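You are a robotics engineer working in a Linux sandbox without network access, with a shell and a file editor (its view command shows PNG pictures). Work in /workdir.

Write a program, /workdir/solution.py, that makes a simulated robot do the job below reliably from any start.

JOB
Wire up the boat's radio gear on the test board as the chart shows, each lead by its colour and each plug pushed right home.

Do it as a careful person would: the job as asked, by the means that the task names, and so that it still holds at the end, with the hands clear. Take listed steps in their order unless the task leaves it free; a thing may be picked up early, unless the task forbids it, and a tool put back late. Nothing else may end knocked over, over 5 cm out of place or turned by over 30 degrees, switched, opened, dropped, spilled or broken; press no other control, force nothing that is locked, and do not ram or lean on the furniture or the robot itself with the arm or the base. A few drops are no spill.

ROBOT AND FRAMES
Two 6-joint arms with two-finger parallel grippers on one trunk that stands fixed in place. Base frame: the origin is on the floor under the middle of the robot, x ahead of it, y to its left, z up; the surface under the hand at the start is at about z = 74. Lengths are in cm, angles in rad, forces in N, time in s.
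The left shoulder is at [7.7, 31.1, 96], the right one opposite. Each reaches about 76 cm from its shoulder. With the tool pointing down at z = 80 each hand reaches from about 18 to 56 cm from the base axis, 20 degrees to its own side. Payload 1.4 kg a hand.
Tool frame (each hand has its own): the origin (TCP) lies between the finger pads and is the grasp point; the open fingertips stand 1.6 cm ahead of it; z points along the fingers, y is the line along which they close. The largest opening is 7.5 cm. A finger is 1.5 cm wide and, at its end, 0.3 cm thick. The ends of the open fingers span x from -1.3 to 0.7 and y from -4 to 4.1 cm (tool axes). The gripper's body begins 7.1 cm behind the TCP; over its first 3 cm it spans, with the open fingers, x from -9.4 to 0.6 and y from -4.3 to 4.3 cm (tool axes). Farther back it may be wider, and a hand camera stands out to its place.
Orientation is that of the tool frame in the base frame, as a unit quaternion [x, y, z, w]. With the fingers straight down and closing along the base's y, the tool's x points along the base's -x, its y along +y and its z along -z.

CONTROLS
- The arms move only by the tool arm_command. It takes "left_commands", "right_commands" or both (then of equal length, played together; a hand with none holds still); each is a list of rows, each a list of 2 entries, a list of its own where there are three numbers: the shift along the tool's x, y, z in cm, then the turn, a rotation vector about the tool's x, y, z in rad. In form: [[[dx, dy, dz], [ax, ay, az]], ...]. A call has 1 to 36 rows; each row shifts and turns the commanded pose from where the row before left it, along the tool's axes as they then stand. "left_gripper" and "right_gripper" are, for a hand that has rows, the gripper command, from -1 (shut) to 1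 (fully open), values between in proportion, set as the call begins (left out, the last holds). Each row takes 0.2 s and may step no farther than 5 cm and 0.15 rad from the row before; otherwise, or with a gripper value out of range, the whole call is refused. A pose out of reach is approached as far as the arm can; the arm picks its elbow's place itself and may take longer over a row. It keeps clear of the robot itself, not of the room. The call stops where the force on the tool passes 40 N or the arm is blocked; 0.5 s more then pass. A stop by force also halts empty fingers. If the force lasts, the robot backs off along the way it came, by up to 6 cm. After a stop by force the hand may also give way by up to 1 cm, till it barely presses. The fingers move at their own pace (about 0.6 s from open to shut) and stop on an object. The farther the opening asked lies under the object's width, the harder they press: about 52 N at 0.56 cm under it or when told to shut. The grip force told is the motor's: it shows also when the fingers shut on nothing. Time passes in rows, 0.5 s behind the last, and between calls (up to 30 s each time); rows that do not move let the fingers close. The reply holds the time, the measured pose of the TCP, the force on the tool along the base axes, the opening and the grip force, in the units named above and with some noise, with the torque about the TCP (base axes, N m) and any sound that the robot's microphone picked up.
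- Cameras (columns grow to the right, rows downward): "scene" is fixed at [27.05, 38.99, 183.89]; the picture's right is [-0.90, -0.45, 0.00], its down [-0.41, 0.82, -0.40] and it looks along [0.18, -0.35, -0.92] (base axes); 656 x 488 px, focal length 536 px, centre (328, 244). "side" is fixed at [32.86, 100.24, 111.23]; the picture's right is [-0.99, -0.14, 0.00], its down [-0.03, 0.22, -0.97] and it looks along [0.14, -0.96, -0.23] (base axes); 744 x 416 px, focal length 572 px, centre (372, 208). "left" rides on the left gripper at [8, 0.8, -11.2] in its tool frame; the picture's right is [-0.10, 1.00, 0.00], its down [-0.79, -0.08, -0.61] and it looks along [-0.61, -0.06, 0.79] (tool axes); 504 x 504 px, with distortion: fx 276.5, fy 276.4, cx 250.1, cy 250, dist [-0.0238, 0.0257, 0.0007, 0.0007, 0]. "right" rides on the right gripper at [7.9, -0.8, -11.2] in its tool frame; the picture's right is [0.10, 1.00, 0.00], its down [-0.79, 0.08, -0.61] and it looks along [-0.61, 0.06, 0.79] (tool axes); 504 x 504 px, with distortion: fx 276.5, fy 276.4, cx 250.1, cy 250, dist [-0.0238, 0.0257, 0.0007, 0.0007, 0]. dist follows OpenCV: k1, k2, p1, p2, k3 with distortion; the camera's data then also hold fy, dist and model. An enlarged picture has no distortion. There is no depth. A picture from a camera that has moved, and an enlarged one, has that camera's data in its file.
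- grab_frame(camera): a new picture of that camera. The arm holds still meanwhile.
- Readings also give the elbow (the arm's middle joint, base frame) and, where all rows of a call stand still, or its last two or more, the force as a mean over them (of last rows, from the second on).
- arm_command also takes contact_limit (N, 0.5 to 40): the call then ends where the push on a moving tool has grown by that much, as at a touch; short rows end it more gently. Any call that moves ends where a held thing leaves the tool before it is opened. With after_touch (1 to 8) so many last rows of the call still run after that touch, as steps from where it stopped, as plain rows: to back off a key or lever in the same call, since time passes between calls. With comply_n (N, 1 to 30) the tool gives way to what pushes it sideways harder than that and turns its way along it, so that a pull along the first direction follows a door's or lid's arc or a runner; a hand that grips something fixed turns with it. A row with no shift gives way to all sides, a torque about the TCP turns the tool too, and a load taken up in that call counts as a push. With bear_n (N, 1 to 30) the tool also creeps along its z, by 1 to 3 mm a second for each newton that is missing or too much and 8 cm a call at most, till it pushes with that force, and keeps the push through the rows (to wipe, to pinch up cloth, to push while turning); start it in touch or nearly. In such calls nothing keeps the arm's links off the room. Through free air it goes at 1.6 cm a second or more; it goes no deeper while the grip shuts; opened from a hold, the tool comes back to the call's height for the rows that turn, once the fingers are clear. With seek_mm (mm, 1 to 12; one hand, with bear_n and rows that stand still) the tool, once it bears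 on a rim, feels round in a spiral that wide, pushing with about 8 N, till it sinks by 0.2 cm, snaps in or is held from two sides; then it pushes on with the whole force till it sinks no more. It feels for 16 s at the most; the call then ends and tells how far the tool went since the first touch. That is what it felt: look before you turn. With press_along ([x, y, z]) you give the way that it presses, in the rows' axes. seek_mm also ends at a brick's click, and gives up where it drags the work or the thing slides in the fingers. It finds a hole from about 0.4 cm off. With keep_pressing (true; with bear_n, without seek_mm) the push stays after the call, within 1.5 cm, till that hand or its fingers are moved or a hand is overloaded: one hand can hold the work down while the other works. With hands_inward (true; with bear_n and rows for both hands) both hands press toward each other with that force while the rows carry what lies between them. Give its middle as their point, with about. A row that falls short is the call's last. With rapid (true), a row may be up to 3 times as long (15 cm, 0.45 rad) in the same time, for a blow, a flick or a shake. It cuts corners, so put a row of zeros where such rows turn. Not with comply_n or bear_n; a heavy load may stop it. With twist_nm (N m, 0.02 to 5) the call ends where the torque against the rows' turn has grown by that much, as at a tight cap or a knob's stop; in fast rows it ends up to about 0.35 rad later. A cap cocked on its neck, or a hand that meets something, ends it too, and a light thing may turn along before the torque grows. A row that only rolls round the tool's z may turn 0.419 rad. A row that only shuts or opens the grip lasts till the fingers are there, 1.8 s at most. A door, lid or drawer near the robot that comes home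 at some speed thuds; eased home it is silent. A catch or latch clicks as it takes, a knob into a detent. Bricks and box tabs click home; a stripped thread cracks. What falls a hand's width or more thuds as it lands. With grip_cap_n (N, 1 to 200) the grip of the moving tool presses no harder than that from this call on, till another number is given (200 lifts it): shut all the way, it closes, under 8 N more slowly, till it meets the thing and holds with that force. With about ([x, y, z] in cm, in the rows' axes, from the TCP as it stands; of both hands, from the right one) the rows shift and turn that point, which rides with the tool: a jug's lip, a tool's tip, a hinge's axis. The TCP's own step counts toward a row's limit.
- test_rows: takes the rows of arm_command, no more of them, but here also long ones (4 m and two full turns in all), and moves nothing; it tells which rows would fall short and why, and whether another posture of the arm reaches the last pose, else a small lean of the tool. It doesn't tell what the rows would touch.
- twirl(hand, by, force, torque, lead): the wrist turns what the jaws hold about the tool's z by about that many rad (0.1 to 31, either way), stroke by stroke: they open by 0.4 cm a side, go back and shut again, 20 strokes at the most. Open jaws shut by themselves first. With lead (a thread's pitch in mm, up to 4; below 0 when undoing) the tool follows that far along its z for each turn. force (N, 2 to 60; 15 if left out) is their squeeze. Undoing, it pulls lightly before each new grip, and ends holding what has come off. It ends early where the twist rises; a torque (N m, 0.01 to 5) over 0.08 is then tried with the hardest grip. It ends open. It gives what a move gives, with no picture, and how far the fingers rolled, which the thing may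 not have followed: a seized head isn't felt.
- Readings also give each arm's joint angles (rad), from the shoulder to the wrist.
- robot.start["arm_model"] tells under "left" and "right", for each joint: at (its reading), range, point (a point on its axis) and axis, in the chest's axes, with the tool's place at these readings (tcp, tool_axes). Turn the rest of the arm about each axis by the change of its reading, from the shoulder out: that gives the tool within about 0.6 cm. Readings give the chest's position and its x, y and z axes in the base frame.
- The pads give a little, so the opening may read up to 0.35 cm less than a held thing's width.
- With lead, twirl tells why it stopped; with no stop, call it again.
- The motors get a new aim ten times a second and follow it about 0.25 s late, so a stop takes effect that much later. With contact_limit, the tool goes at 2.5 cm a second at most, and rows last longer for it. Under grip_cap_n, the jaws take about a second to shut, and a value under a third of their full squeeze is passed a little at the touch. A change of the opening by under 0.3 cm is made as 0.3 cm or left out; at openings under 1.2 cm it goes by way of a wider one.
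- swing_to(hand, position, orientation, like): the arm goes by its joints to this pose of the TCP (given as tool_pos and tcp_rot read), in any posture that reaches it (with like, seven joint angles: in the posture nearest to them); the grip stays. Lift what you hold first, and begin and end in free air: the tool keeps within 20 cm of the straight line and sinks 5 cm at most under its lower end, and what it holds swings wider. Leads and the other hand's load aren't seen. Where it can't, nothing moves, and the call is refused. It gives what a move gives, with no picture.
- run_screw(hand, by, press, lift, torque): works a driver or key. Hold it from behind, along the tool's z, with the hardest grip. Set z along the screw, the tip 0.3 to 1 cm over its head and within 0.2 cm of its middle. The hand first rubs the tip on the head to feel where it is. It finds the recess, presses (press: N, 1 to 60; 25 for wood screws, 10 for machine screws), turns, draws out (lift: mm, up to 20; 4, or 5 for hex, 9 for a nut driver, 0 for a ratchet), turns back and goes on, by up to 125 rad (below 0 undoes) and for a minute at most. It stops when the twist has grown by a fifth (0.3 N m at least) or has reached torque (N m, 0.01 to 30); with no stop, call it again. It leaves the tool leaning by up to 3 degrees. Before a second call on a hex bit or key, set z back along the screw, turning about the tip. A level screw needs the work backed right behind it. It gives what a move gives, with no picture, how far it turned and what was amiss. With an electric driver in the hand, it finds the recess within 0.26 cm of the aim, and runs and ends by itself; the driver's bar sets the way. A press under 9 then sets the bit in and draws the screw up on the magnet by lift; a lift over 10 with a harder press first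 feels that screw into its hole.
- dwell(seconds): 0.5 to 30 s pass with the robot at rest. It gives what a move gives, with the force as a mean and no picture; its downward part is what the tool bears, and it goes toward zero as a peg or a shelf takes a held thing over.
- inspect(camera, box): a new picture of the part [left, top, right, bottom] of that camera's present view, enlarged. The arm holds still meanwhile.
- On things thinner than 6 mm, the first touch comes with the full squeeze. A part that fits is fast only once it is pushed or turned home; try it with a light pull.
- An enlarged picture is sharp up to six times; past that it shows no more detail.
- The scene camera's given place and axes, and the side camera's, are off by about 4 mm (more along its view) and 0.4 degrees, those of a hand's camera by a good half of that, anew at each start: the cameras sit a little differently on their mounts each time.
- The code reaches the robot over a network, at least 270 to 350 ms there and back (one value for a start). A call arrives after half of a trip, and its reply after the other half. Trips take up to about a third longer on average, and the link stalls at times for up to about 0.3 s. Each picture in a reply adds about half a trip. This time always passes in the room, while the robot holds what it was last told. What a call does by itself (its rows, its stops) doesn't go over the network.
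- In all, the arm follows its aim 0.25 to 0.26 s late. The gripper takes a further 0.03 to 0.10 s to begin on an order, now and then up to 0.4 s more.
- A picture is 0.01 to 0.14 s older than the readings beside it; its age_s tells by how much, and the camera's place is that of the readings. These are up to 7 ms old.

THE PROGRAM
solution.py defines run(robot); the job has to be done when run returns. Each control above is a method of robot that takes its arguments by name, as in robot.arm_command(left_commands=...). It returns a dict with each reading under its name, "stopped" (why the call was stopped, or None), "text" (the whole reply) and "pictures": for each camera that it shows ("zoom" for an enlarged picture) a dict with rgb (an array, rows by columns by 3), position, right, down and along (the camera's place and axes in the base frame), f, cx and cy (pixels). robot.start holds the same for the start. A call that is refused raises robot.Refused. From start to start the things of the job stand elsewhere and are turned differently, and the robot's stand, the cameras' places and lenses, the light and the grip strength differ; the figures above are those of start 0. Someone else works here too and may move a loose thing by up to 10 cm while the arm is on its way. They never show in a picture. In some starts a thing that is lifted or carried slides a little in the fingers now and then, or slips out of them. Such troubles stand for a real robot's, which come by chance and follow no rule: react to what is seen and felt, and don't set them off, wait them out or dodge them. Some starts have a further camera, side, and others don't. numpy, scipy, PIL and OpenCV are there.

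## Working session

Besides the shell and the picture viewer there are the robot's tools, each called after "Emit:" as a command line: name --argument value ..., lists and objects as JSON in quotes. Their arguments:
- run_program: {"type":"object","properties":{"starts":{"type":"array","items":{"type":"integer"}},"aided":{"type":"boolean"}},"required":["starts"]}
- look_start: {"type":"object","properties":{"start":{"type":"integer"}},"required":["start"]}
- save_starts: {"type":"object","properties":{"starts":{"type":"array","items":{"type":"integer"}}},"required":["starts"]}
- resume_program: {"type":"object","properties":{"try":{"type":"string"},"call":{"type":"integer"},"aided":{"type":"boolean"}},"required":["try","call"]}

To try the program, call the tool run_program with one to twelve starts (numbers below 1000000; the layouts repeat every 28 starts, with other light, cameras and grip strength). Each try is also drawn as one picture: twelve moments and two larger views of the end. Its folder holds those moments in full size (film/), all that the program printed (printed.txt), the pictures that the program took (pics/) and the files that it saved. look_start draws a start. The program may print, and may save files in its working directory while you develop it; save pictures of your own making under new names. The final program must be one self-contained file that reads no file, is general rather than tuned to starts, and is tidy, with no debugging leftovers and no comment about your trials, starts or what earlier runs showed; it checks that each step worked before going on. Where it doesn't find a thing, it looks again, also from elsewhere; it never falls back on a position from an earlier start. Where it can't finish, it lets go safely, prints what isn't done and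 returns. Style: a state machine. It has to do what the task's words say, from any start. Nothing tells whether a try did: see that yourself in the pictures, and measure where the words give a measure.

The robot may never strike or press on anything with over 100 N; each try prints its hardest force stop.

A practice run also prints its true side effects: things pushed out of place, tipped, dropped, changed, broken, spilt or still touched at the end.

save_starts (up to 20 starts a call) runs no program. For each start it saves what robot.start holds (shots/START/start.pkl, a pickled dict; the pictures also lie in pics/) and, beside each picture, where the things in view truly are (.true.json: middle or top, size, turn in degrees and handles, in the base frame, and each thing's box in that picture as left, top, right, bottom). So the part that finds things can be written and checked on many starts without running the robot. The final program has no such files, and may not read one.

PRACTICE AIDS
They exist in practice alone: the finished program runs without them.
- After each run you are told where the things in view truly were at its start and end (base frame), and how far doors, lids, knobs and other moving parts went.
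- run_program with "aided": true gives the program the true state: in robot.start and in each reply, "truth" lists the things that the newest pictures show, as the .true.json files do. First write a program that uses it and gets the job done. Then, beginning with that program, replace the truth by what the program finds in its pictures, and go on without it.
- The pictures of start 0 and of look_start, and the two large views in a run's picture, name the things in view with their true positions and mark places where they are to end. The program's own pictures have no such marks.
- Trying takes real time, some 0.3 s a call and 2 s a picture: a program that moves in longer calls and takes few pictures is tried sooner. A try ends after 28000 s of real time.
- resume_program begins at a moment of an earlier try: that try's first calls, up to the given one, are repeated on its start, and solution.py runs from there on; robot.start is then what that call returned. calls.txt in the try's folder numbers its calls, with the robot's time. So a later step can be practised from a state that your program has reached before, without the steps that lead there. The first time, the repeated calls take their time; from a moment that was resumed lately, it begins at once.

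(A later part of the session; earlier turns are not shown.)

View /workdir/v/m.png

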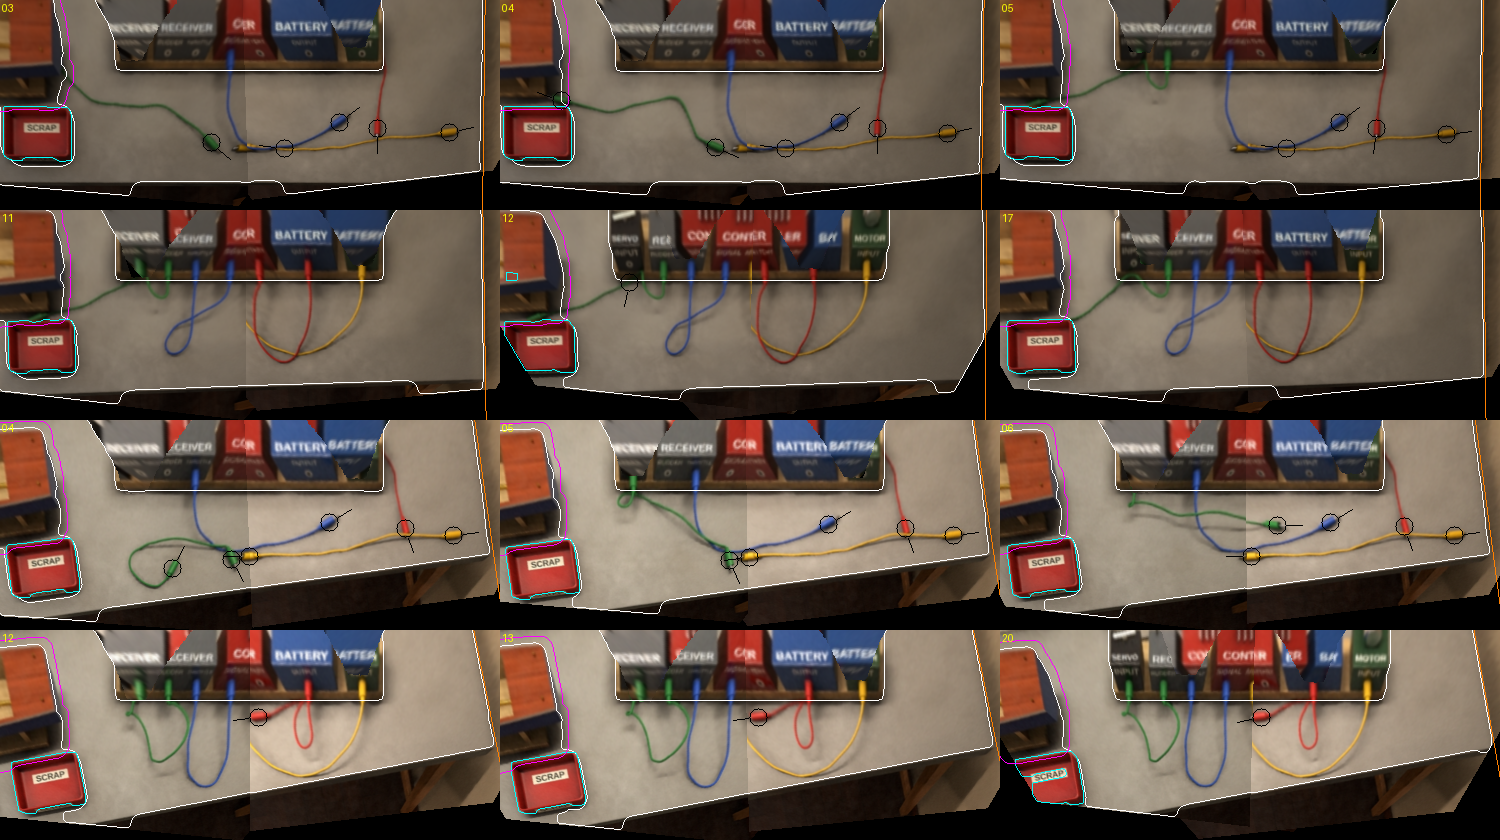

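```bash
cd /workdir; wc -l src/*; cat src/d_plan.py
```

```text
  186 src/a_geometry.py
  612 src/b_vision.py
  203 src/c_arms.py
  404 src/d_plan.py
  445 src/e_job.py
 1850 total
# ---------------------------------------------------------------------------- planning
HOVER = 4.5           # the hand looks at a plug from this far above its grip
CARRY_HEIGHT = 9.5
PEEL_HEIGHT = 26.0
DRAW_HEIGHT = 32.0    # a plug lifted this high draws the other end of its lead
DRAW_REACH = 15.0     # to this far from the point below it
GATE_GAP = 5.0        # the hand looks at the board with the pin this far from it
RUN_UP_GAP = 2.6      # the pin is lined up in runs from this far before the socket
READY_GAP = 0.7       # to this far


def lifted(pose, height):
    return frame(UP * height) @ pose


def shortfall(value, wanted):
    return np.maximum(0.0, 1 - value / wanted) ** 2


def hand_spheres(opening):
    """Centres and radii that cover the fingers, the gripper, its camera and the wrist."""
    spheres = [[x, sign * (opening / 2 + thick), z, 0] for z, front, thick in FINGER_SECTIONS
               for x in (front, (front + 0.7) / 2, 0.7) for sign in (1, -1)]
    spheres += [[x, y, -8.2, 1.1] for x in (-8.4, -4.4, -0.4) for y in (-3.4, 0, 3.4)]
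    spheres += [[8, y, -11.2, 1.8] for y in (-0.8, 0.8)]
    spheres += [[-4.4, 0, z, 4.5] for z in (-13, -18, -23)]
    return np.array(spheres)


def room_for_hand(survey, pose, opening):
    spheres = hand_spheres(opening)
    return survey.clearance(apply(pose, spheres[:, :3]), spheres[:, 3])


@dataclass
class Grip:
    """A way to take something that lies on the table, the fingers' heels beside it."""
    arm: Arm
    pitch: float
    roll: float = 0.0
    twist: float = 0.0        # of the hand against the plug; the shutting fingers take it out
    backward: bool = False    # the hand heads toward the cord, not toward the pin
    opening: float = 3.2
    cost: float = 0.0

    def heading(self, yaw):
        return wrap(yaw + np.pi * self.backward)

    def pose(self, centre, yaw):
        """The hand's pose for a plug with this centre and yaw."""
        depth = (BODY_RADIUS - 0.8 * abs(np.sin(self.roll))) / np.cos(self.roll)
        behind = 1 - 1.2 * self.pitch if self.backward else 0.7
        return (frame(centre) @ turned(UP * self.heading(yaw)) @ turned(EX * self.roll)
                @ hand_pose([-behind, 0, -depth], 0, self.pitch, tool_point=FINGER_HEEL))

    def onto(self, plug):
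        return self.pose(plug.centre, plug.yaw + self.twist)

    def adapted(self, plug):
        """This grip, or the nearest twist of it with which the hand gets to the plug."""
        most = rad(55 if plug.remainder else 37)
        for change in sorted(rad(np.arange(-32, 33, 4)), key=abs):
            grip = replace(self, twist=self.twist + change)
            if abs(grip.twist) < most and self.arm.margin(grip.onto(plug)) > 0.02:
                return grip
        raise Setback('the hand cannot turn to the plug')


@dataclass
class Task:
    """To take a plug or a piece of its cord, and put it into a socket or down on a spot."""
    piece: Plug
    grip: Grip
    cost: float
    socket: float = None
    spot: Plug = None
    summits: tuple = ()           # where it is lifted to on the way, to draw the lead in

    def resembles(self, other):
        return (self.grip.arm is other.grip.arm and self.grip.backward == other.grip.backward
                and self.piece.colour == other.piece.colour
                and (self.socket is None) == (other.socket is None)
                and np.linalg.norm(self.piece.centre - other.piece.centre) < 2.5)


def in_the_way(survey, plug, opening):
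    """How much other leads, or the table's edge, are where the fingers come down; infinite
    if they would come down round a seated plug or its cord, or pinch two cords."""
    pose = frame(plug.centre) @ turned(UP * plug.yaw)
    gap = look_up(survey.overhead, apply(pose, np.outer([-2, -1, 0, 1], EX))).min() - opening / 2
    across = apply(pose, [[x, y, 0] for x in np.arange(-1.2, 0.7, 0.2)
                          for y in np.arange(-opening / 2 - 0.4, opening / 2 + 0.5, 0.2)])
    others = look_up(survey.clutter[plug.colour], across)
    if gap < 1.1 or (plug.remainder and others.min() < 0.6):
        return np.inf
    return (12 * np.mean(others < 0) + 2 * np.mean(look_up(survey.room, across) < 0)
            + 8 * shortfall(gap, 2.6))


def grips_for(survey, plug, arm, backward, pitches, rolls):
    """The ways in which this arm can take this plug, the best first."""
    grips = []
    crowding = {opening: in_the_way(survey, plug, opening) for opening in (3.2, 2.4)}
    for pitch, roll, twist in product(pitches, rolls, (0, 12, -12, 24, -24)):
        for opening in (3.2, 2.4)[:1 + (abs(twist) < 20)]:
            grip = Grip(arm, rad(pitch), rad(roll), rad(twist), backward, opening)
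            pose = grip.onto(plug)
            margin = arm.margin(pose, lifted(pose, CARRY_HEIGHT))
            if margin < 0.07:
                break
            room = room_for_hand(survey, pose, opening)
            if room > 0 and np.isfinite(crowding[opening]):
                grip.cost = (abs(pitch - pitches[0]) / 25 + (roll / 12) ** 2 + (twist / 20) ** 2
                             + (3.2 - opening) + 3 * shortfall(margin, 0.3)
                             + 4 * shortfall(room, 1.5) + crowding[opening])
                grips.append(grip)
    return sorted(grips, key=lambda grip: grip.cost)


def socket_point(socket):
    return np.array([0, socket, SOCKET_HEIGHT])


def holding_pose(survey, arm, socket):
    """Where the shut fingers of this arm best press the board down while the other hand
    pushes at this socket: on a module's flat top, as upright as the arm's length allows."""
    shoulder = apply(inverse(arm.rig.board), [6, 30 * SIDES[arm.side], 96])
    options = []
    for box in BOARD_BOXES[1:]:
        for x, y, pitch in product((1.8, 2.8), np.linspace(box[1] + 2.2, box[4] - 2.2, 4),
                                   range(20, 66, 5)):
            apart = (y - socket) * SIDES[arm.side]
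            spot = np.array([x, y, box[5]])
            pose = hand_pose(spot, np.arctan2(*(spot - shoulder)[1::-1]), rad(pitch),
                             tool_point=FINGER_HEEL)
            if apart > 14 and arm.margin(pose, lifted(pose, 9)) > 0.12:
                room = room_for_hand(survey, lifted(pose, 1.2), 0)
                options.append((abs(apart - 19) / 8 + pitch / 20 - x + 5 * shortfall(room, 1), pose))
    return min(options, key=lambda option: option[0])[1] if options else None


def plugging_cost(survey, arm, pitch, socket):
    """How awkward it is for this arm to push a plug into this socket; infinite if it cannot."""
    seat = Grip(arm, pitch).pose(socket_point(socket) - EX * BODY_LENGTH / 2, 0)
    pushing = arm.solve(seat) + arm.push(seat, FINGER_HEEL, 24 * EX)
    margin = min(arm.margin(seat, frame([-GATE_GAP - 2, 0, 6]) @ seat), joint_margin(pushing) + 0.1)
    if margin < 0.1 or holding_pose(survey, arm.rig.other(arm), socket) is None:
        return np.inf
    return 3 * shortfall(margin, 0.3) + 2 * (arm.solve(seat)[4] - np.pi / 2) ** 2


def route(grip, start, spot, summits=()):
    """The hand's poses on the way from where it took a piece to above a spot. From the summit
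    of a draw it stays high at first, so that the cord stays taut and pushes nothing back."""
    def pose(centre, heading, pitch):
        return grip.pose(centre, heading + np.pi * grip.backward) @ turned(EY * (grip.pitch - pitch))

    first, last = grip.heading(start.yaw + grip.twist), grip.heading(spot.yaw)
    origin = start.centre + UP * CARRY_HEIGHT - min(start.remainder, 4) * direction(start.yaw)
    goal, pitch, delay = spot.centre + UP * 6, grip.pitch, 1
    if len(summits) > 1:
        origin[1] = summits[0][1]
    poses = [pose(origin, first, pitch)] + [pose(point, 0, rad(42)) for point in summits[:-1]]
    if summits:
        origin = summits[-1]
        first, pitch, delay = (last, pitch, 1) if start.remainder else (0.0, rad(36), 3)
    else:
        origin[0] = min(origin[0], -6)
    return poses + [pose(origin + (goal - origin) * [share ** delay, share, share ** delay],
                         first + share * (last - first), pitch + share ** delay * (grip.pitch - pitch))
                    for share in np.linspace(0, 1, 9)]


class Lead:
    """What can be done next with one lead."""

    def __init__(self, survey, rig, colour):
        self.survey, self.rig, self.colour = survey, rig, colour
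        self.free = [socket for socket in CHART[colour] if socket not in survey.seated]
        self.seated = [seated_plug(colour, socket) for socket in CHART[colour]
                       if socket in survey.seated]
        self.plugs = [plug for plug in survey.plugs if plug.colour == colour]
        self.clutter = survey.clutter[colour]
        self.socket_costs = {(arm, pitch, socket): plugging_cost(survey, arm, rad(pitch), socket)
                             for arm, pitch, socket in product(rig.arms, (35, 42), self.free)}

    def mate(self, plug):
        """The plug at the other end of the cord, if it shows."""
        return next((other for other in self.seated + self.plugs
                     if np.linalg.norm(other.centre - plug.centre) > 2.7), None)

    def drawing(self, plug):
        """If the other end of a plug's lead lies far back: where to lift the plug to, and where
        that brings the other end. Else None. A cord that runs past the board is first lifted
        beside it, which peels it out if the board stands on it."""
        if self.seated or plug.remainder or plug.centre[0] > -2.5:
            return None
        mate, length = self.mate(plug), CORD_LENGTH[self.colour]
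        cord = [mate.tail] if mate else self.survey.trace_cord(plug, length)
        onward = unit(cord[-1] - [plug.centre, *cord][-min(4, len(cord) + 1)])
        if (mate.centre if mate else cord[-1] + 0.7 * (length - len(cord)) * onward)[0] < -2.5:
            return None
        lanes = min(cord, key=lambda point: abs(point[0]))[1] + np.arange(-6, 6.1, 0.5)
        grid = np.stack(np.meshgrid(np.arange(-14, 5), lanes), -1)
        room = look_up(np.minimum(self.survey.room, self.survey.overhead - 2), grid).min(1)
        y = lanes[np.argmin(5 * shortfall(room, 5) + np.linspace(-0.6, 0.6, len(lanes)) ** 2)]
        xs = np.arange(-24, -20.9, 0.5)
        over_table = look_up(self.survey.room, np.c_[xs, np.full(len(xs), y)]) > 0.5
        below = np.array([xs[over_table | (xs == xs[-1])][0], y, 0])
        summits = (below + UP * DRAW_HEIGHT,)
        if not mate or mate.centre[0] > 8:
            summits = (np.array([-3, y, PEEL_HEIGHT]), *summits)
        return summits, below + EX * DRAW_REACH

    def hoisting(self, piece):
        """Where to lift a piece of a seated plug's cord to, to haul in an end that does not show."""
        if piece.remainder and self.seated and not self.plugs:
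            held = CORD_LENGTH[self.colour] + 2.25 - piece.remainder
            return (self.seated[0].tail + min(0.9 * held, piece.remainder) * direction(0, rad(78)),)
        return ()

    def straying(self, places, socket):
        """How much a plug at these places would be pushed about by its cord, perhaps over the
        table's edge, when its mate goes into this socket."""
        slack = CORD_LENGTH[self.colour] - np.linalg.norm(places - socket_point(socket), axis=-1)
        return np.clip(slack / 8, 0, 1.5) * (0.8 + 5 * shortfall(self.survey.inland(places), 11))

    def propping(self, places, axes):
        """How much plugs that lie so would be tipped by their cord riding over a raised loop."""
        return np.max([(4.5 - behind / 4) * shortfall(look_up(
            self.survey.loops[self.colour], places - behind * axes).clip(0), 1.5)
            for behind in np.arange(2, 12, 0.8)], 0)

    def plugging_tasks(self, plug):
        """The ways to take a plug as it lies and put it into a free socket."""
        mate, undrawn = self.mate(plug), bool(self.drawing(plug))
        for arm in self.rig.arms:
            grips = grips_for(self.survey, plug, arm, False, (35, 42), (0, 7, -7, 14, -14))
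            for pitch, socket in product((35, 42), self.free):
                grip = next((grip for grip in grips if grip.pitch == rad(pitch)), None)
                if grip and np.isfinite(self.socket_costs[arm, pitch, socket]):
                    cost = (grip.cost + self.socket_costs[arm, pitch, socket] + 8 * undrawn
                            + self.propping(plug.centre, direction(plug.yaw)) / 2)
                    if mate and not self.seated:
                        cost += (self.straying(mate.centre, socket)
                                 + 3 * shortfall(look_up(self.survey.overhead, mate.centre), 12))
                    yield Task(plug, grip, cost, socket)

    def open_places(self):
        """Places where a plug would lie in the open, and how crowded each is."""
        places = map_points(BODY_RADIUS)[::7, ::7].reshape(-1, 3)
        room = look_up(self.survey.room, places)
        crowding = (8 * shortfall(room, 6) + 8 * shortfall(look_up(self.clutter, places), 3.5)
                    + 12 * shortfall(look_up(self.survey.overhead, places), 6))
        kept = (places[:, 0] < -5) & (room > 3) & (crowding < 6)
        return places[kept], crowding[kept]

    def retaking_cost(self, spot):
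        """How awkward it would be to plug from this spot."""
        costs = [np.inf]
        for arm in self.rig.arms:
            pose = Grip(arm, rad(35)).onto(spot)
            margin = arm.margin(pose)
            if margin > 0.07:
                costs.append(3 * shortfall(margin, 0.45)
                             + 4 * shortfall(room_for_hand(self.survey, pose, 3.2), 2.5)
                             + min(self.socket_costs[arm, 35, socket] for socket in self.free))
        return min(costs)

    def covering(self, starts, ends):
        """How much straight cords between these points would lie over other leads' plugs."""
        chords, costs = ends - starts, 0.0
        for plug in self.survey.plugs:
            if plug.colour != self.colour:
                shares = (chords * (plug.centre - starts)).sum(1) / (1e-9 + (chords ** 2).sum(1))
                nearest = starts + shares.clip(0, 1)[:, None] * chords
                gaps = np.linalg.norm(nearest - plug.centre, axis=1)
                costs = costs + 4 * shortfall(gaps, 4.5)
        return costs

    def drawn_to(self, mate, places):
        """Where a loose plug comes to lie when the other one is drawn to these places."""
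        chords = places - mate.centre
        spans = np.linalg.norm(chords, axis=-1, keepdims=True)
        return mate.centre + unit(chords) * np.maximum(0, spans - CORD_LENGTH[self.colour] - 3)

    def spot_costs(self, piece, grip, mate, parting):
        """For plugs that lie at open places (columns) and point in all directions (rows):
        the spots for the piece, and how far each is from what is wanted: in the open, with
        the cord neither taut nor in a heap, or, for parting, with the mate drawn along."""
        places, crowding = self.open_places()
        yaws = rad(np.arange(-180, 180, 12))[:, None]
        turns = grip.heading(yaws) - grip.heading(piece.yaw + grip.twist)
        axes = np.stack([np.cos(yaws), np.sin(yaws), 0 * yaws], -1)
        spots = places - 0.8 * piece.remainder * axes
        costs = (crowding + 0.1 * turns ** 2 + 99 * (look_up(self.survey.room, spots) < 2)
                 + 2 * shortfall(look_up(self.clutter, places + 2 * axes).clip(0), 1.5)
                 + 2 * shortfall(look_up(self.survey.room, places - 7 * axes).clip(0), 2)
                 + 1.5 * piece.remainder * shortfall(self.survey.inland(places), 14)
                 + self.propping(places, axes))
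        if not mate:
            return spots, yaws, costs + np.linalg.norm(places - piece.centre, axis=1) / 5
        chords = (spots - 2.25 * axes - mate.tail)[..., :2]
        bearings = np.arctan2(chords[..., 1], chords[..., 0])
        if parting:
            drawn = self.drawn_to(mate, places)
            return spots, yaws, (costs + (wrap(yaws - bearings) / 0.5) ** 2
                                 + self.covering(drawn, places) / 2
                                 + abs(drawn[:, 1] - max(self.free) + 3) / 1.2)
        leaving = wrap(bearings - mate.yaw - np.pi)
        before = wrap(np.arctan2(*(piece.tail - mate.tail)[1::-1]) - mate.yaw - np.pi)
        curl = before + wrap(piece.yaw + grip.twist - before - mate.yaw - np.pi)
        bends = abs(np.array([leaving, curl + turns - leaving]))
        slack = (CORD_LENGTH[self.colour] - piece.remainder - np.linalg.norm(chords, axis=-1)
                 - 4.5 * (bends - np.sin(bends.clip(0, np.pi))).sum(0))
        costs += ((slack - 4) / (9 if self.seated else 5)) ** 2 + 99 * (slack < 2)
        costs += (bends[1] / 0.8) ** 2 + self.covering(mate.tail, places)
        if not self.seated:
            costs += np.min([self.straying(places, socket) for socket in self.free], 0)
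        costs += 8 * shortfall(np.linalg.norm((places - mate.centre)[:, :2], axis=1), 9)
        return spots, yaws, costs

    def laying_task(self, piece, grip, mate, summits=(), parting=False):
        """The best way to lay a piece, taken with this grip, so that its plug is easy to take."""
        spots, yaws, costs = self.spot_costs(piece, grip, mate, parting)
        best = None
        for index in np.argsort(costs, None)[:2500]:
            turn, place = np.unravel_index(index, costs.shape)
            spot, cost = Plug(self.colour, spots[turn, place], yaws[turn, 0]), costs[turn, place]
            if cost > (best.cost - grip.cost if best else 25):
                break
            pose = grip.pose(spot.centre, spot.yaw)
            if grip.arm.margin(pose) > 0.08:
                plug = replace(spot, centre=spot.centre + 0.8 * piece.remainder * direction(spot.yaw))
                urgency = 0 if parting else 6 if self.seated or not summits else 2.5
                cost += (grip.cost + min(self.retaking_cost(plug), urgency)
                         + 4 * shortfall(room_for_hand(self.survey, pose, 3.2), 2))
                if (cost < (best.cost if best else np.inf)
                        and grip.arm.margin(*route(grip, piece, spot, summits)) > 0.03):
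                    best = Task(piece, grip, cost, spot=spot, summits=summits)
        return best

    def laying_tasks(self, piece, mate, parting=False):
        """The ways to take a piece from either end and lay it out anew."""
        drawing, summits = not parting and self.drawing(piece), self.hoisting(piece)
        if drawing:
            summits, mate = drawing[0], Plug(self.colour, drawing[1], 0)
        for backward, arm in product((True,) if drawing else (False, True), self.rig.arms):
            grips = (grips_for(self.survey, piece, arm, backward, (15,), (0,)) if piece.remainder else
                     grips_for(self.survey, piece, arm, backward, (20, 10, 35), (0, 7, -7, 14, -14, 21, -21)))
            task = grips and self.laying_task(piece, grips[0], mate, summits, parting)
            if task:
                task.cost += piece.remainder / 2
                yield task

    def cord_pieces(self):
        """Pieces of cord by which a loose plug can be moved, each with the lead's other plug."""
        length = CORD_LENGTH[self.colour]
        for plug in self.plugs:
            cord = self.survey.trace_cord(plug, 15)
            for index in range(2, len(cord) - 2, 2):
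                yield self.piece_of(cord[::-1], len(cord) - 1 - index, index + 2.25), self.mate(plug)
        for plug in self.seated + (self.plugs if len(self.plugs) < len(self.free) else []):
            cord = self.survey.trace_cord(plug, length)
            for index in range(len(cord) - 1, 11, -2):
                yield self.piece_of(cord, index, length - index + 2.25), plug

    def piece_of(self, cord, index, remainder):
        along = cord[min(index + 2, len(cord) - 1)] - cord[index - 2]
        return Plug(self.colour, np.r_[cord[index, :2], BODY_RADIUS], np.arctan2(along[1], along[0]),
                    remainder=remainder)

    def parting_task(self):
        """How to draw the lead to the right until all of it lies before its own sockets;
        None if it does."""
        if self.seated or not self.plugs:
            return None
        piece = min(self.plugs, key=lambda plug: plug.centre[1])
        mate = self.mate(piece) or Plug(
            self.colour, piece.tail - CORD_LENGTH[self.colour] * direction(piece.yaw), piece.yaw + np.pi)
        if mate.centre[1] < max(self.free) + 2.5:
            return None
        tasks = [task for task in self.laying_tasks(piece, mate, parting=True)
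                 if self.drawn_to(mate, task.spot.centre)[1] < mate.centre[1] - 3]
        return min(tasks, key=lambda task: task.cost, default=None)

    def next_task(self, fair_cost, tried):
        """Plugging if it costs no more than is fair; else laying a plug out anew; else moving
        it by its cord. What has been tried before costs more."""
        stages = [
            (task for plug in self.plugs for task in self.plugging_tasks(plug)),
            (task for plug in self.plugs for task in self.laying_tasks(plug, self.mate(plug))),
            (task for piece, mate in self.cord_pieces() for task in self.laying_tasks(piece, mate))]
        best = None
        for stage, least in zip(stages, (0, fair_cost, fair_cost + 2)):
            if best and best.cost <= least:
                break
            for task in stage:
                repeats = sum(task.resembles(other) for other in tried)
                task.cost = least + task.cost / (3 if least else 1) + 2 * repeats ** 2
                if repeats < 3 and (best is None or task.cost < best.cost):
                    best = task
        return best
```

```bash
cd /workdir; cat src/e_job.py
```

```text
# ---------------------------------------------------------------------------- the job
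LOOKOUTS = [(-21, 24, 27), (-21, 15, 29), (-17, 31, 29), (-24, 9, 30)]      # of the left hand
MOST_ROUNDS = 45
FAIR_COST = 4.0       # a plug that is more awkward to take than this is laid out anew first
PUSH_FORCES = (15, 18, 21, 24, 27)
HOLD_FORCE = 22
MOST_STRAIN = 18.0    # how far the steadying hand may be aimed beyond the board's top
MOST_TOWING_LAG = 3.5     # a hand that trails its aim by more than this is held back by the lead
MOST_PEELING_LAG = 11.0
SLACK_LAG = 2.5
AIM_OFFSETS = [(0, 0.25), (0, 0.5), (0.25, 0.35), (-0.25, 0.35), (0, 0)]   # y and z


class Job:
    """The state machine. Each state is a method that returns the next state."""

    def __init__(self, robot):
        self.rig = Rig(robot)
        self.seated = {}          # socket: colour of the plug that is home in it
        self.survey = None
        self.task = None
        self.carrying = False
        self.hold = None          # the held plug's frame in the hand's
        self.holding = None       # the pose of the hand that steadies the board
        self.socket = None        # where the socket was last sighted
        self.lag = 0.0
        self.misses = 0           # of the held plug
        self.stumbles = 0         # since the last look over the table
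        self.blind_looks = 0      # that showed nothing to do, in a row
        self.rounds = 0
        self.partings = 0
        self.origin = None        # where what the hand holds was taken from
        self.tried = []           # all tasks so far
        self.efforts = dict.fromkeys(CHART, 0)    # tasks since a lead's last plug went home

    def run(self, state=None):
        state = state or self.look_over
        while state:
            dev_state(self, state)  # dev
            try:
                state = state()
            except Setback as setback:
                print(f'{state.__name__}: {setback}')
                self.stumbles += 1
                state = (None if state == self.finish else
                         self.recover if self.stumbles < 6 else self.finish)
        self.report()

    def report(self):
        missing = [f'{colour} ({sum(socket not in self.seated for socket in sockets)} not home)'
                   for colour, sockets in CHART.items() if not set(sockets) <= set(self.seated)]
        print('Not done: ' + ', '.join(missing) if missing else 'All eight plugs are home.')

    @property
    def arm(self):
        return self.task.grip.arm

    @property
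    def helper(self):
        return self.rig.other(self.arm)

    # ------------------------------------------------------------------------ looking
    def park(self, arm):
        sign, board = SIDES[arm.side], self.rig.board
        aside = sign * max(34, 35 + sign * board[1, 3])
        arm.swing(inverse(board) @ hand_pose([28, aside, 101], 0, rad(15)))

    def view_of_board(self, arm):
        view = arm.look()
        expected = view.tool
        share = fit_board(view, expected, 1) if self.survey else 0
        if share < 0.65:
            view.tool = expected
            search_board(view, 16, 0.35)
            share = fit_board(view, view.tool, 3)
        dev('view', arm.side, share)  # dev
        if share < 0.55:
            raise Setback('the board does not show')
        return view

    def look_over(self):
        """Looks at the board and the table with both hands."""
        rig = self.rig
        x, y, z = LOOKOUTS[(self.blind_looks + max(0, self.stumbles - 1)) % len(LOOKOUTS)]
        for arm in sorted(rig.arms, key=lambda arm: SIDES[arm.side] * arm.pose[1, 3]):
            arm.swing(hand_pose([x, y * SIDES[arm.side], z], 0, rad(15)))
            arm.opening = 0
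        rig.play({arm: [arm.aim] * 4 for arm in rig.arms})
        views = [self.view_of_board(arm) for arm in rig.arms]

        def misfit(place):
            skews = [inverse(arm.reading) @ on_table(*place) @ view.tool
                     for arm, view in zip(rig.arms, views)]
            return np.concatenate([np.r_[(apply(skew, SKEW_PIVOT) - SKEW_PIVOT) / 0.5,
                                         rotation_of(skew) / 0.05] for skew in skews])

        rig.board = on_table(*best_fit(misfit, [*rig.board[:2, 3], 0]))
        for arm, view in zip(rig.arms, views):
            arm.believe(view.tool)
        rig.walls.append(find_wall(views[1], rig.board))
        rig.wall = np.median(rig.walls)
        self.survey = Survey(views, self.seated, rig.board, rig.wall)
        self.seated, self.stumbles, self.task = dict(self.survey.seated), 0, None
        dev_survey(self)  # dev
        return self.choose

    def choose(self):
        """Picks the next task, lead by lead; a lead that gives trouble waits for the others.
        The long yellow lead is drawn aside first, so that it and the blue one do not get
        under each other's loops."""
        self.rounds += 1
        if len(self.seated) == 2 * len(CHART) or self.rounds > MOST_ROUNDS:
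            return self.finish
        if self.partings < 3:
            self.task = Lead(self.survey, self.rig, 'yellow').parting_task()
            if self.task:
                dev_task(self.task)  # dev
                self.partings += 1
                return self.take
        order = ['green', 'blue', 'yellow', 'red']
        if any(plug.colour == 'blue' and plug.centre[1] > 3 for plug in self.survey.plugs):
            order[:2] = 'blue', 'green'
        for colour in sorted(order, key=lambda colour: self.efforts[colour] // 4):
            if not set(CHART[colour]) <= set(self.seated):
                self.task = Lead(self.survey, self.rig, colour).next_task(
                    FAIR_COST + 1.5 * self.efforts[colour], self.tried)
                if self.task:
                    dev_task(self.task)  # dev
                    self.tried.append(self.task)
                    self.efforts[colour] += 1
                    self.blind_looks = 0
                    return self.take
        self.blind_looks += 1
        return self.look_over if self.blind_looks < 2 * len(LOOKOUTS) else self.finish

    # ------------------------------------------------------------------------ taking
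    def find_below(self):
        """Where the piece lies that the hand hovers over; its height may be misjudged too."""
        piece = self.task.piece
        view = self.arm.look([piece.centre + UP * 0.8], 6)
        if piece.remainder:
            found = find_cord(view, piece)
            if found:
                return found
            raise Setback(f'the {piece.colour} cord is not where it was')
        offsets, fits = np.arange(-3, 3.1, 0.2), []
        for height in (0, 1.2, -1.2, 2.4):
            places = piece.centre + np.array([[x, y, height] for x in offsets for y in offsets])
            for found in find_plugs(view, piece.colour, places)[:2]:
                state, share = fit_plug(view, piece.colour, np.r_[found.centre, found.yaw, 0],
                                        np.array([1, 1, 0.5, 0.3, 0.05]))
                if abs(wrap(state[3] - piece.yaw)) < 0.7:
                    fits.append((share, state))
            if fits and max(share for share, _ in fits) > 0.7:
                break
        share, state = max(fits, key=lambda fit: fit[0], default=(0, None))
        dev('hover', share, share and state[:3] - piece.centre, share and np.degrees([wrap(state[3] - piece.yaw), state[4]]))  # dev
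        if share < 0.35:
            raise Setback(f'the {piece.colour} plug is not where it was')
        return Plug(piece.colour, state[:3], state[3])

    def take(self):
        arm, grip = self.arm, self.task.grip
        self.park(self.helper)
        goal = grip.onto(self.task.piece)
        arm.swing(lifted(goal, 16))
        arm.opening = grip.opening
        arm.move(lifted(goal, HOVER + 2))
        self.lag = arm.lag_at(lifted(goal, HOVER + 2))
        arm.move(lifted(goal, HOVER), step=1, lag=self.lag)
        self.task.piece = self.find_below()
        grip = self.task.grip = grip.adapted(self.task.piece)
        goal = grip.onto(self.task.piece)
        for run in range(4):
            arm.move(lifted(goal, HOVER), lifted(goal, 1.8), step=1, lag=self.lag)
            self.lag = self.lag + arm.lag_at(lifted(goal, 1.8))
            error = np.linalg.norm((arm.pose - lifted(goal, 1.8))[:3, 3])
            dev('above', arm.pose[:3, 3] - lifted(goal, 1.8)[:3, 3])  # dev
            if error < 0.3 + 0.05 * run:
                break
        if error > 1:
            raise Setback('the hand does not get to the plug')
        aim, firm = goal, 6 if self.task.piece.remainder else 3
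        for depth in (0.7, 1.3, 1.9, 2.5):
            arm.move(*[lifted(aim, height - depth) for height in (0, 0, 0.4)], step=0.5, lag=self.lag)
            dev('down', arm.pose[:3, 3] - goal[:3, 3], self.rig.reply[arm.side + '_contact_force'])  # dev
            error = (arm.pose - goal)[:3, 3]
            if arm.support > (firm if error[2] > 0.35 - depth else 8):
                break
            aim = frame(error * [-0.6, -0.6, 0]) @ aim
        try:
            arm.set_opening(0)
        except Stop:
            arm.set_opening(0)
        dev('shut', arm.pose[:3, 3] - goal[:3, 3], arm.width)  # dev
        least, most = (0.05, 0.45) if self.task.piece.remainder else (0.85, 1.3)
        if arm.width < most:
            self.carrying = True
            self.origin = replace(self.task.piece, yaw=self.task.piece.yaw + grip.twist)
            arm.move(lifted(goal, 4), step=1.5, lag=self.lag)
        if not least < arm.width < most:
            raise Setback(f'the fingers have not got it alone (opening {arm.width} cm)')
        if self.task.spot:
            return self.lay_down
        self.hold = inverse(grip.pose(np.zeros(3), 0))
        if not self.check_hold():
            raise Setback('the plug does not show between the fingers')
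        return self.carry

    @property
    def held_ends(self):
        """Where the two ends of the held plug are."""
        return apply(self.arm.pose @ self.hold, [-1.6 * EX, 2.2 * EX])

    def check_hold(self, view=None):
        """Measures how the plug sits in the fingers, and whether it can be plugged so.
        False if the picture does not tell."""
        arm, grip = self.arm, self.task.grip
        if not 0.85 < arm.width < 1.3:
            raise Setback(f'the fingers do not hold the plug alone (opening {arm.width} cm)')
        view = view or arm.look(self.held_ends, 1.2)
        pose, view.tool = view.tool, grip.pose(np.zeros(3), 0)
        last = view.tool @ self.hold
        start = np.r_[last[:3, 3], np.arctan2(last[1, 0], last[0, 0]), np.arcsin(last[2, 0])]
        state, share = fit_plug(view, self.task.piece.colour, np.zeros(5),
                                np.array([0.6, 0.15, 0.2, 0.08, 0.15]), start, held=True)
        dev('hold', state[:3], np.degrees(state[3:]), share, arm.width)  # dev
        hold, view.tool = inverse(view.tool) @ plug_frame(state), pose
        if share < 0.35:
            return False
        if not (2.5 * max(0, state[4] - 0.05) - 0.72 < state[0] < 1.0 and -0.22 < state[4] < 0.33):
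            raise Setback('the plug sits badly in the fingers')
        self.hold = hold
        return True

    def lay_down(self):
        """Carries what the hand holds to its spot, and lets go of it on the table."""
        arm, task = self.arm, self.task
        poses = route(task.grip, task.piece, task.spot, task.summits)
        if len(task.summits) > 1:
            arm.tow(poses[:2], MOST_PEELING_LAG)
            arm.tow([frame([3, 0, 12]) @ poses[1]], MOST_PEELING_LAG, least_lag=SLACK_LAG)
            poses = poses[2:]
        arm.tow(poses, MOST_TOWING_LAG)
        goal, lag = task.grip.pose(task.spot.centre, task.spot.yaw), arm.lag_at(poses[-1])
        arm.move(lifted(goal, 1.5), lifted(goal, -0.8), step=(1.5, 0.5), lag=lag)
        dev('laid', arm.pose[:3, 3] - goal[:3, 3], arm.width, self.rig.reply[arm.side + '_contact_force'])  # dev
        if np.linalg.norm((arm.pose - goal)[:3, 3]) > 4:
            raise Setback('the hand does not get to the spot')
        arm.set_opening(2.8)
        self.carrying = False
        arm.move(lifted(goal, 3), lifted(goal, 15), step=(1, 3), lag=lag, rest=0)
        return self.look_over

    # ------------------------------------------------------------------------ plugging
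    @property
    def pin(self):
        """The tip of the held plug's pin, in the hand's frame."""
        return apply(self.hold, EX * (BODY_LENGTH / 2 + PIN_LENGTH[self.task.piece.colour]))

    def facing(self, point):
        """The hand's pose that has the pin's tip at a point and square to the board."""
        upright = hand_pose(np.zeros(3), 0, self.task.grip.pitch)
        axis = upright[:3, :3] @ self.hold[:3, 0]
        return frame(point) @ turned(np.cross(axis, EX)) @ upright @ frame(-self.pin)

    def carry(self):
        arm = self.arm
        gate = self.facing([-GATE_GAP, self.task.socket, CARRY_HEIGHT])
        high = lifted(arm.pose, CARRY_HEIGHT - apply(arm.pose, self.pin)[2])
        arm.move(high, frame(EX * min(0, -8 - high[0, 3])) @ high, gate, rest=3)
        return self.sight_board

    def sight_board(self):
        view = self.arm.look()
        share = refit_board(view, 0.5)
        dev('gate', share, view.tool[:3, 3] - self.arm.pose[:3, 3], np.degrees(rotation_of(view.tool @ inverse(self.arm.pose))))  # dev
        if share < 0.35:
            raise Setback('the board is not where it was')
        self.arm.believe(view.tool)
        self.check_hold()
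        return self.steady_board

    def steady_board(self):
        """Sets the other hand's shut fingers on the board."""
        helper = self.helper
        self.holding = holding_pose(self.survey, helper, self.task.socket)
        helper.swing(lifted(self.holding, 11))
        helper.move(lifted(self.holding, 4), step=2)
        helper.move(lifted(self.holding, -0.7), step=1, lag=helper.lag_at(lifted(self.holding, 4)))
        dev('holder', apply(helper.pose, FINGER_HEEL) - apply(self.holding, FINGER_HEEL), apply(self.holding, FINGER_HEEL))  # dev
        self.socket, self.lag, self.misses = socket_point(self.task.socket), 0.0, 0
        return self.approach

    def pin_offset(self):
        return apply(self.arm.pose, self.pin) - self.socket

    def sight_socket(self, span):
        """Measures the plug in the fingers and the socket's ring in one picture."""
        view = self.arm.look([*self.held_ends, self.socket - UP * span, self.socket + UP * span], 1.2 + span / 2)
        self.check_hold(view)
        centre, share = fit_ring(view, search_ring(view, self.socket, span) if span else self.socket)
        dev('ring', centre - socket_point(self.task.socket), share)  # dev
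        if share > 0.27:
            self.socket = centre
        return share

    def approach(self):
        """Brings the pin before its socket, so that the ring shows between the fingers."""
        rise = (self.task.grip.pose(np.zeros(3), 0) @ self.hold)[2, 0]
        aside = [-RUN_UP_GAP, 0.3 * self.arm.camera_mount[1, 3], 3 * min(0, rise) - 0.1]
        for span, least in ((0.9, 0.5), (0.9, 0.45), (1.4, 0.4), (0.9, 0.3)):
            goal = self.facing(self.socket + aside)
            self.arm.move(frame(-EX * 1.5) @ goal, goal, step=(1.5, 0.5), lag=self.lag)
            self.lag = self.lag + self.arm.lag_at(goal)
            dev('first', self.pin_offset())  # dev
            if self.sight_socket(span) > least:
                return self.line_up
        raise Setback('the socket does not show')

    @property
    def target(self):
        return self.socket + np.r_[0, AIM_OFFSETS[self.misses]]

    def line_up(self):
        """Runs the pin up to the socket, again and again, until it comes to rest before it."""
        arm, sighted = self.arm, False
        for run in range(10):
            goal = self.facing(self.target - EX * READY_GAP)
            arm.move(frame(EX * (READY_GAP - RUN_UP_GAP)) @ goal, goal, step=(0.7, 0.3), lag=self.lag)
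            self.lag = self.lag + arm.lag_at(goal) * (0.9 if run < 2 else 0.6)
            if not sighted and np.linalg.norm((apply(arm.pose, self.pin) - self.target)[1:]) < 0.3:
                self.sight_socket(0)
                sighted = True
            error = apply(arm.pose, self.pin) - self.target
            dev('run', error)  # dev
            if sighted and np.linalg.norm(error[1:]) < 0.12 + 0.015 * run:
                return self.push_home
        raise Setback('the pin does not come to rest before its socket')

    def bearing(self):
        """What to add to the steadying hand's aim so that it bears on the board."""
        helper, heading = self.helper, unit(self.holding[:3, 2] * [1, 1, 0])
        press = helper.push(self.holding, FINGER_HEEL, HOLD_FORCE * (-UP - 0.2 * heading - 0.1 * EX))
        for share in np.linspace(1, 0.4, 13):
            aim = tool_pose(helper.side, helper.aim + share * press)
            if (np.linalg.norm((aim - helper.reading)[:3, 3]) < MOST_STRAIN
                    and helper.room_before_stand(aim) > 0.5):
                break
        return share * press

    def push_home(self):
        """Pushes, harder each time, while the other hand bears on the board, till it snaps.
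        The hand rocks about the pin meanwhile, so that the pin does not jam."""
        arm, helper, colour = self.arm, self.helper, self.task.piece.colour
        tip = self.target + EX * 0.6
        goal = self.facing(tip)
        arm.move(goal, step=0.25, lag=arm.aim - arm.solve(self.facing(self.target - EX * READY_GAP)), rest=0)
        inside, steadying, press, rows = arm.aim, helper.aim, self.bearing(), np.arange(33)
        rocking = np.array([arm.solve(frame(tip) @ turned(rad([0, -3 - 3.5 * np.sin(phase), 2 * np.cos(phase)]))
                                      @ frame(-tip) @ goal) for phase in (rows - 8) * np.pi / 4]) - arm.solve(goal)
        for force in PUSH_FORCES:
            self.rig.heard = ''
            pushes = (rocking + arm.push(goal, self.pin, (EX - 0.1 * UP) * force)) \
                * np.interp(rows, (0, 4, 11, 25, 32), (0, 0.2, 1, 1, 0))[:, None]
            presses = np.outer(np.interp(rows, (0, 7, 26, 32), (0, 1, 1, 0)), press)
            try:
                self.rig.play({arm: list(inside + pushes), helper: list(steadying + presses)})
            except Stop:
                self.rig.play({arm: [inside], helper: [steadying]})
            dev('push', force, self.pin_offset(), self.rig.heard, apply(helper.pose, FINGER_HEEL) - apply(self.holding, FINGER_HEEL))  # dev
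            if 'snap' in self.rig.heard or 'click' in self.rig.heard:
                self.seated[self.task.socket], self.efforts[colour] = colour, 0
                return self.let_go
            depth, *astray = self.pin_offset()
            if apply(helper.pose, FINGER_HEEL)[0] < 0.6:
                raise Setback('the steadying hand has slipped')
            if depth > PIN_LENGTH[colour] + 0.6:
                raise Setback('the board gives way')
            if depth < -0.5:
                sight = self.socket - apply(arm.pose, arm.camera_mount[:3, 3])
                self.socket = self.socket + sight * (depth + 0.2) / sight[0]
            if depth < 0.35 or np.linalg.norm(astray) > 0.8:
                break
        self.misses += 1
        if self.misses == len(AIM_OFFSETS):
            raise Setback(f'the {colour} plug does not go home')
        return self.approach

    def let_go(self):
        arm, pose = self.arm, self.arm.pose
        arm.move(pose, lag=self.lag, rest=0)
        arm.set_opening(2.6)
        self.carrying = False
        arm.move(frame([-0.6, 0, 3]) @ pose, frame([-4, 0, 15]) @ pose, step=(1, 3), lag=self.lag,
                 rest=0)
        self.helper.move(lifted(self.holding, 11), rest=0)
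        self.holding = None
        return self.look_over

    # ------------------------------------------------------------------------ setbacks
    def back_off(self, arm, height):
        """Draws a hand back from the board's face, and lifts it."""
        pose = arm.pose
        if -7 < pose[0, 3] < 0.5 and abs(pose[1, 3]) < 27 and pose[2, 3] < SOCKET_HEIGHT + 3:
            pose = frame(EX * (-7 - pose[0, 3])) @ pose
        arm.move(pose, lifted(pose, max(0, height - pose[2, 3])), step=(1, 2.5))

    def recover(self):
        """Brings the hands clear; what a hand still holds is laid down in the open."""
        task = self.task
        self.carrying = self.carrying and self.arm.width > 0.05 and self.stumbles < 4
        if self.carrying:
            self.back_off(self.arm, 6)
        elif task:
            self.arm.set_opening(2.8)
            self.back_off(self.arm, 16)
        if self.holding is not None:
            self.holding = None
            self.back_off(self.helper, 18)
        if not self.carrying:
            return self.look_over
        grip = replace(task.grip, twist=0.0)
        held = self.arm.pose @ inverse(grip.pose(np.zeros(3), 0))
        piece = Plug(task.piece.colour, np.r_[held[:2, 3], BODY_RADIUS],
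                     np.arctan2(held[1, 0], held[0, 0]))
        lead = Lead(self.survey, self.rig, piece.colour)
        plan = not task.spot and lead.laying_task(piece, grip, lead.mate(task.piece))
        spot = plan.spot if plan else piece if task.spot is self.origin else self.origin
        self.task = Task(piece, grip, 0, spot=spot)
        dev_task(self.task)  # dev
        return self.lay_down

    def finish(self):
        for arm in self.rig.arms:
            if arm.width > 0.1:
                arm.set_opening(2.8)
            self.back_off(arm, 16)
            self.park(arm)


def run(robot):
    Job(robot).run()
```

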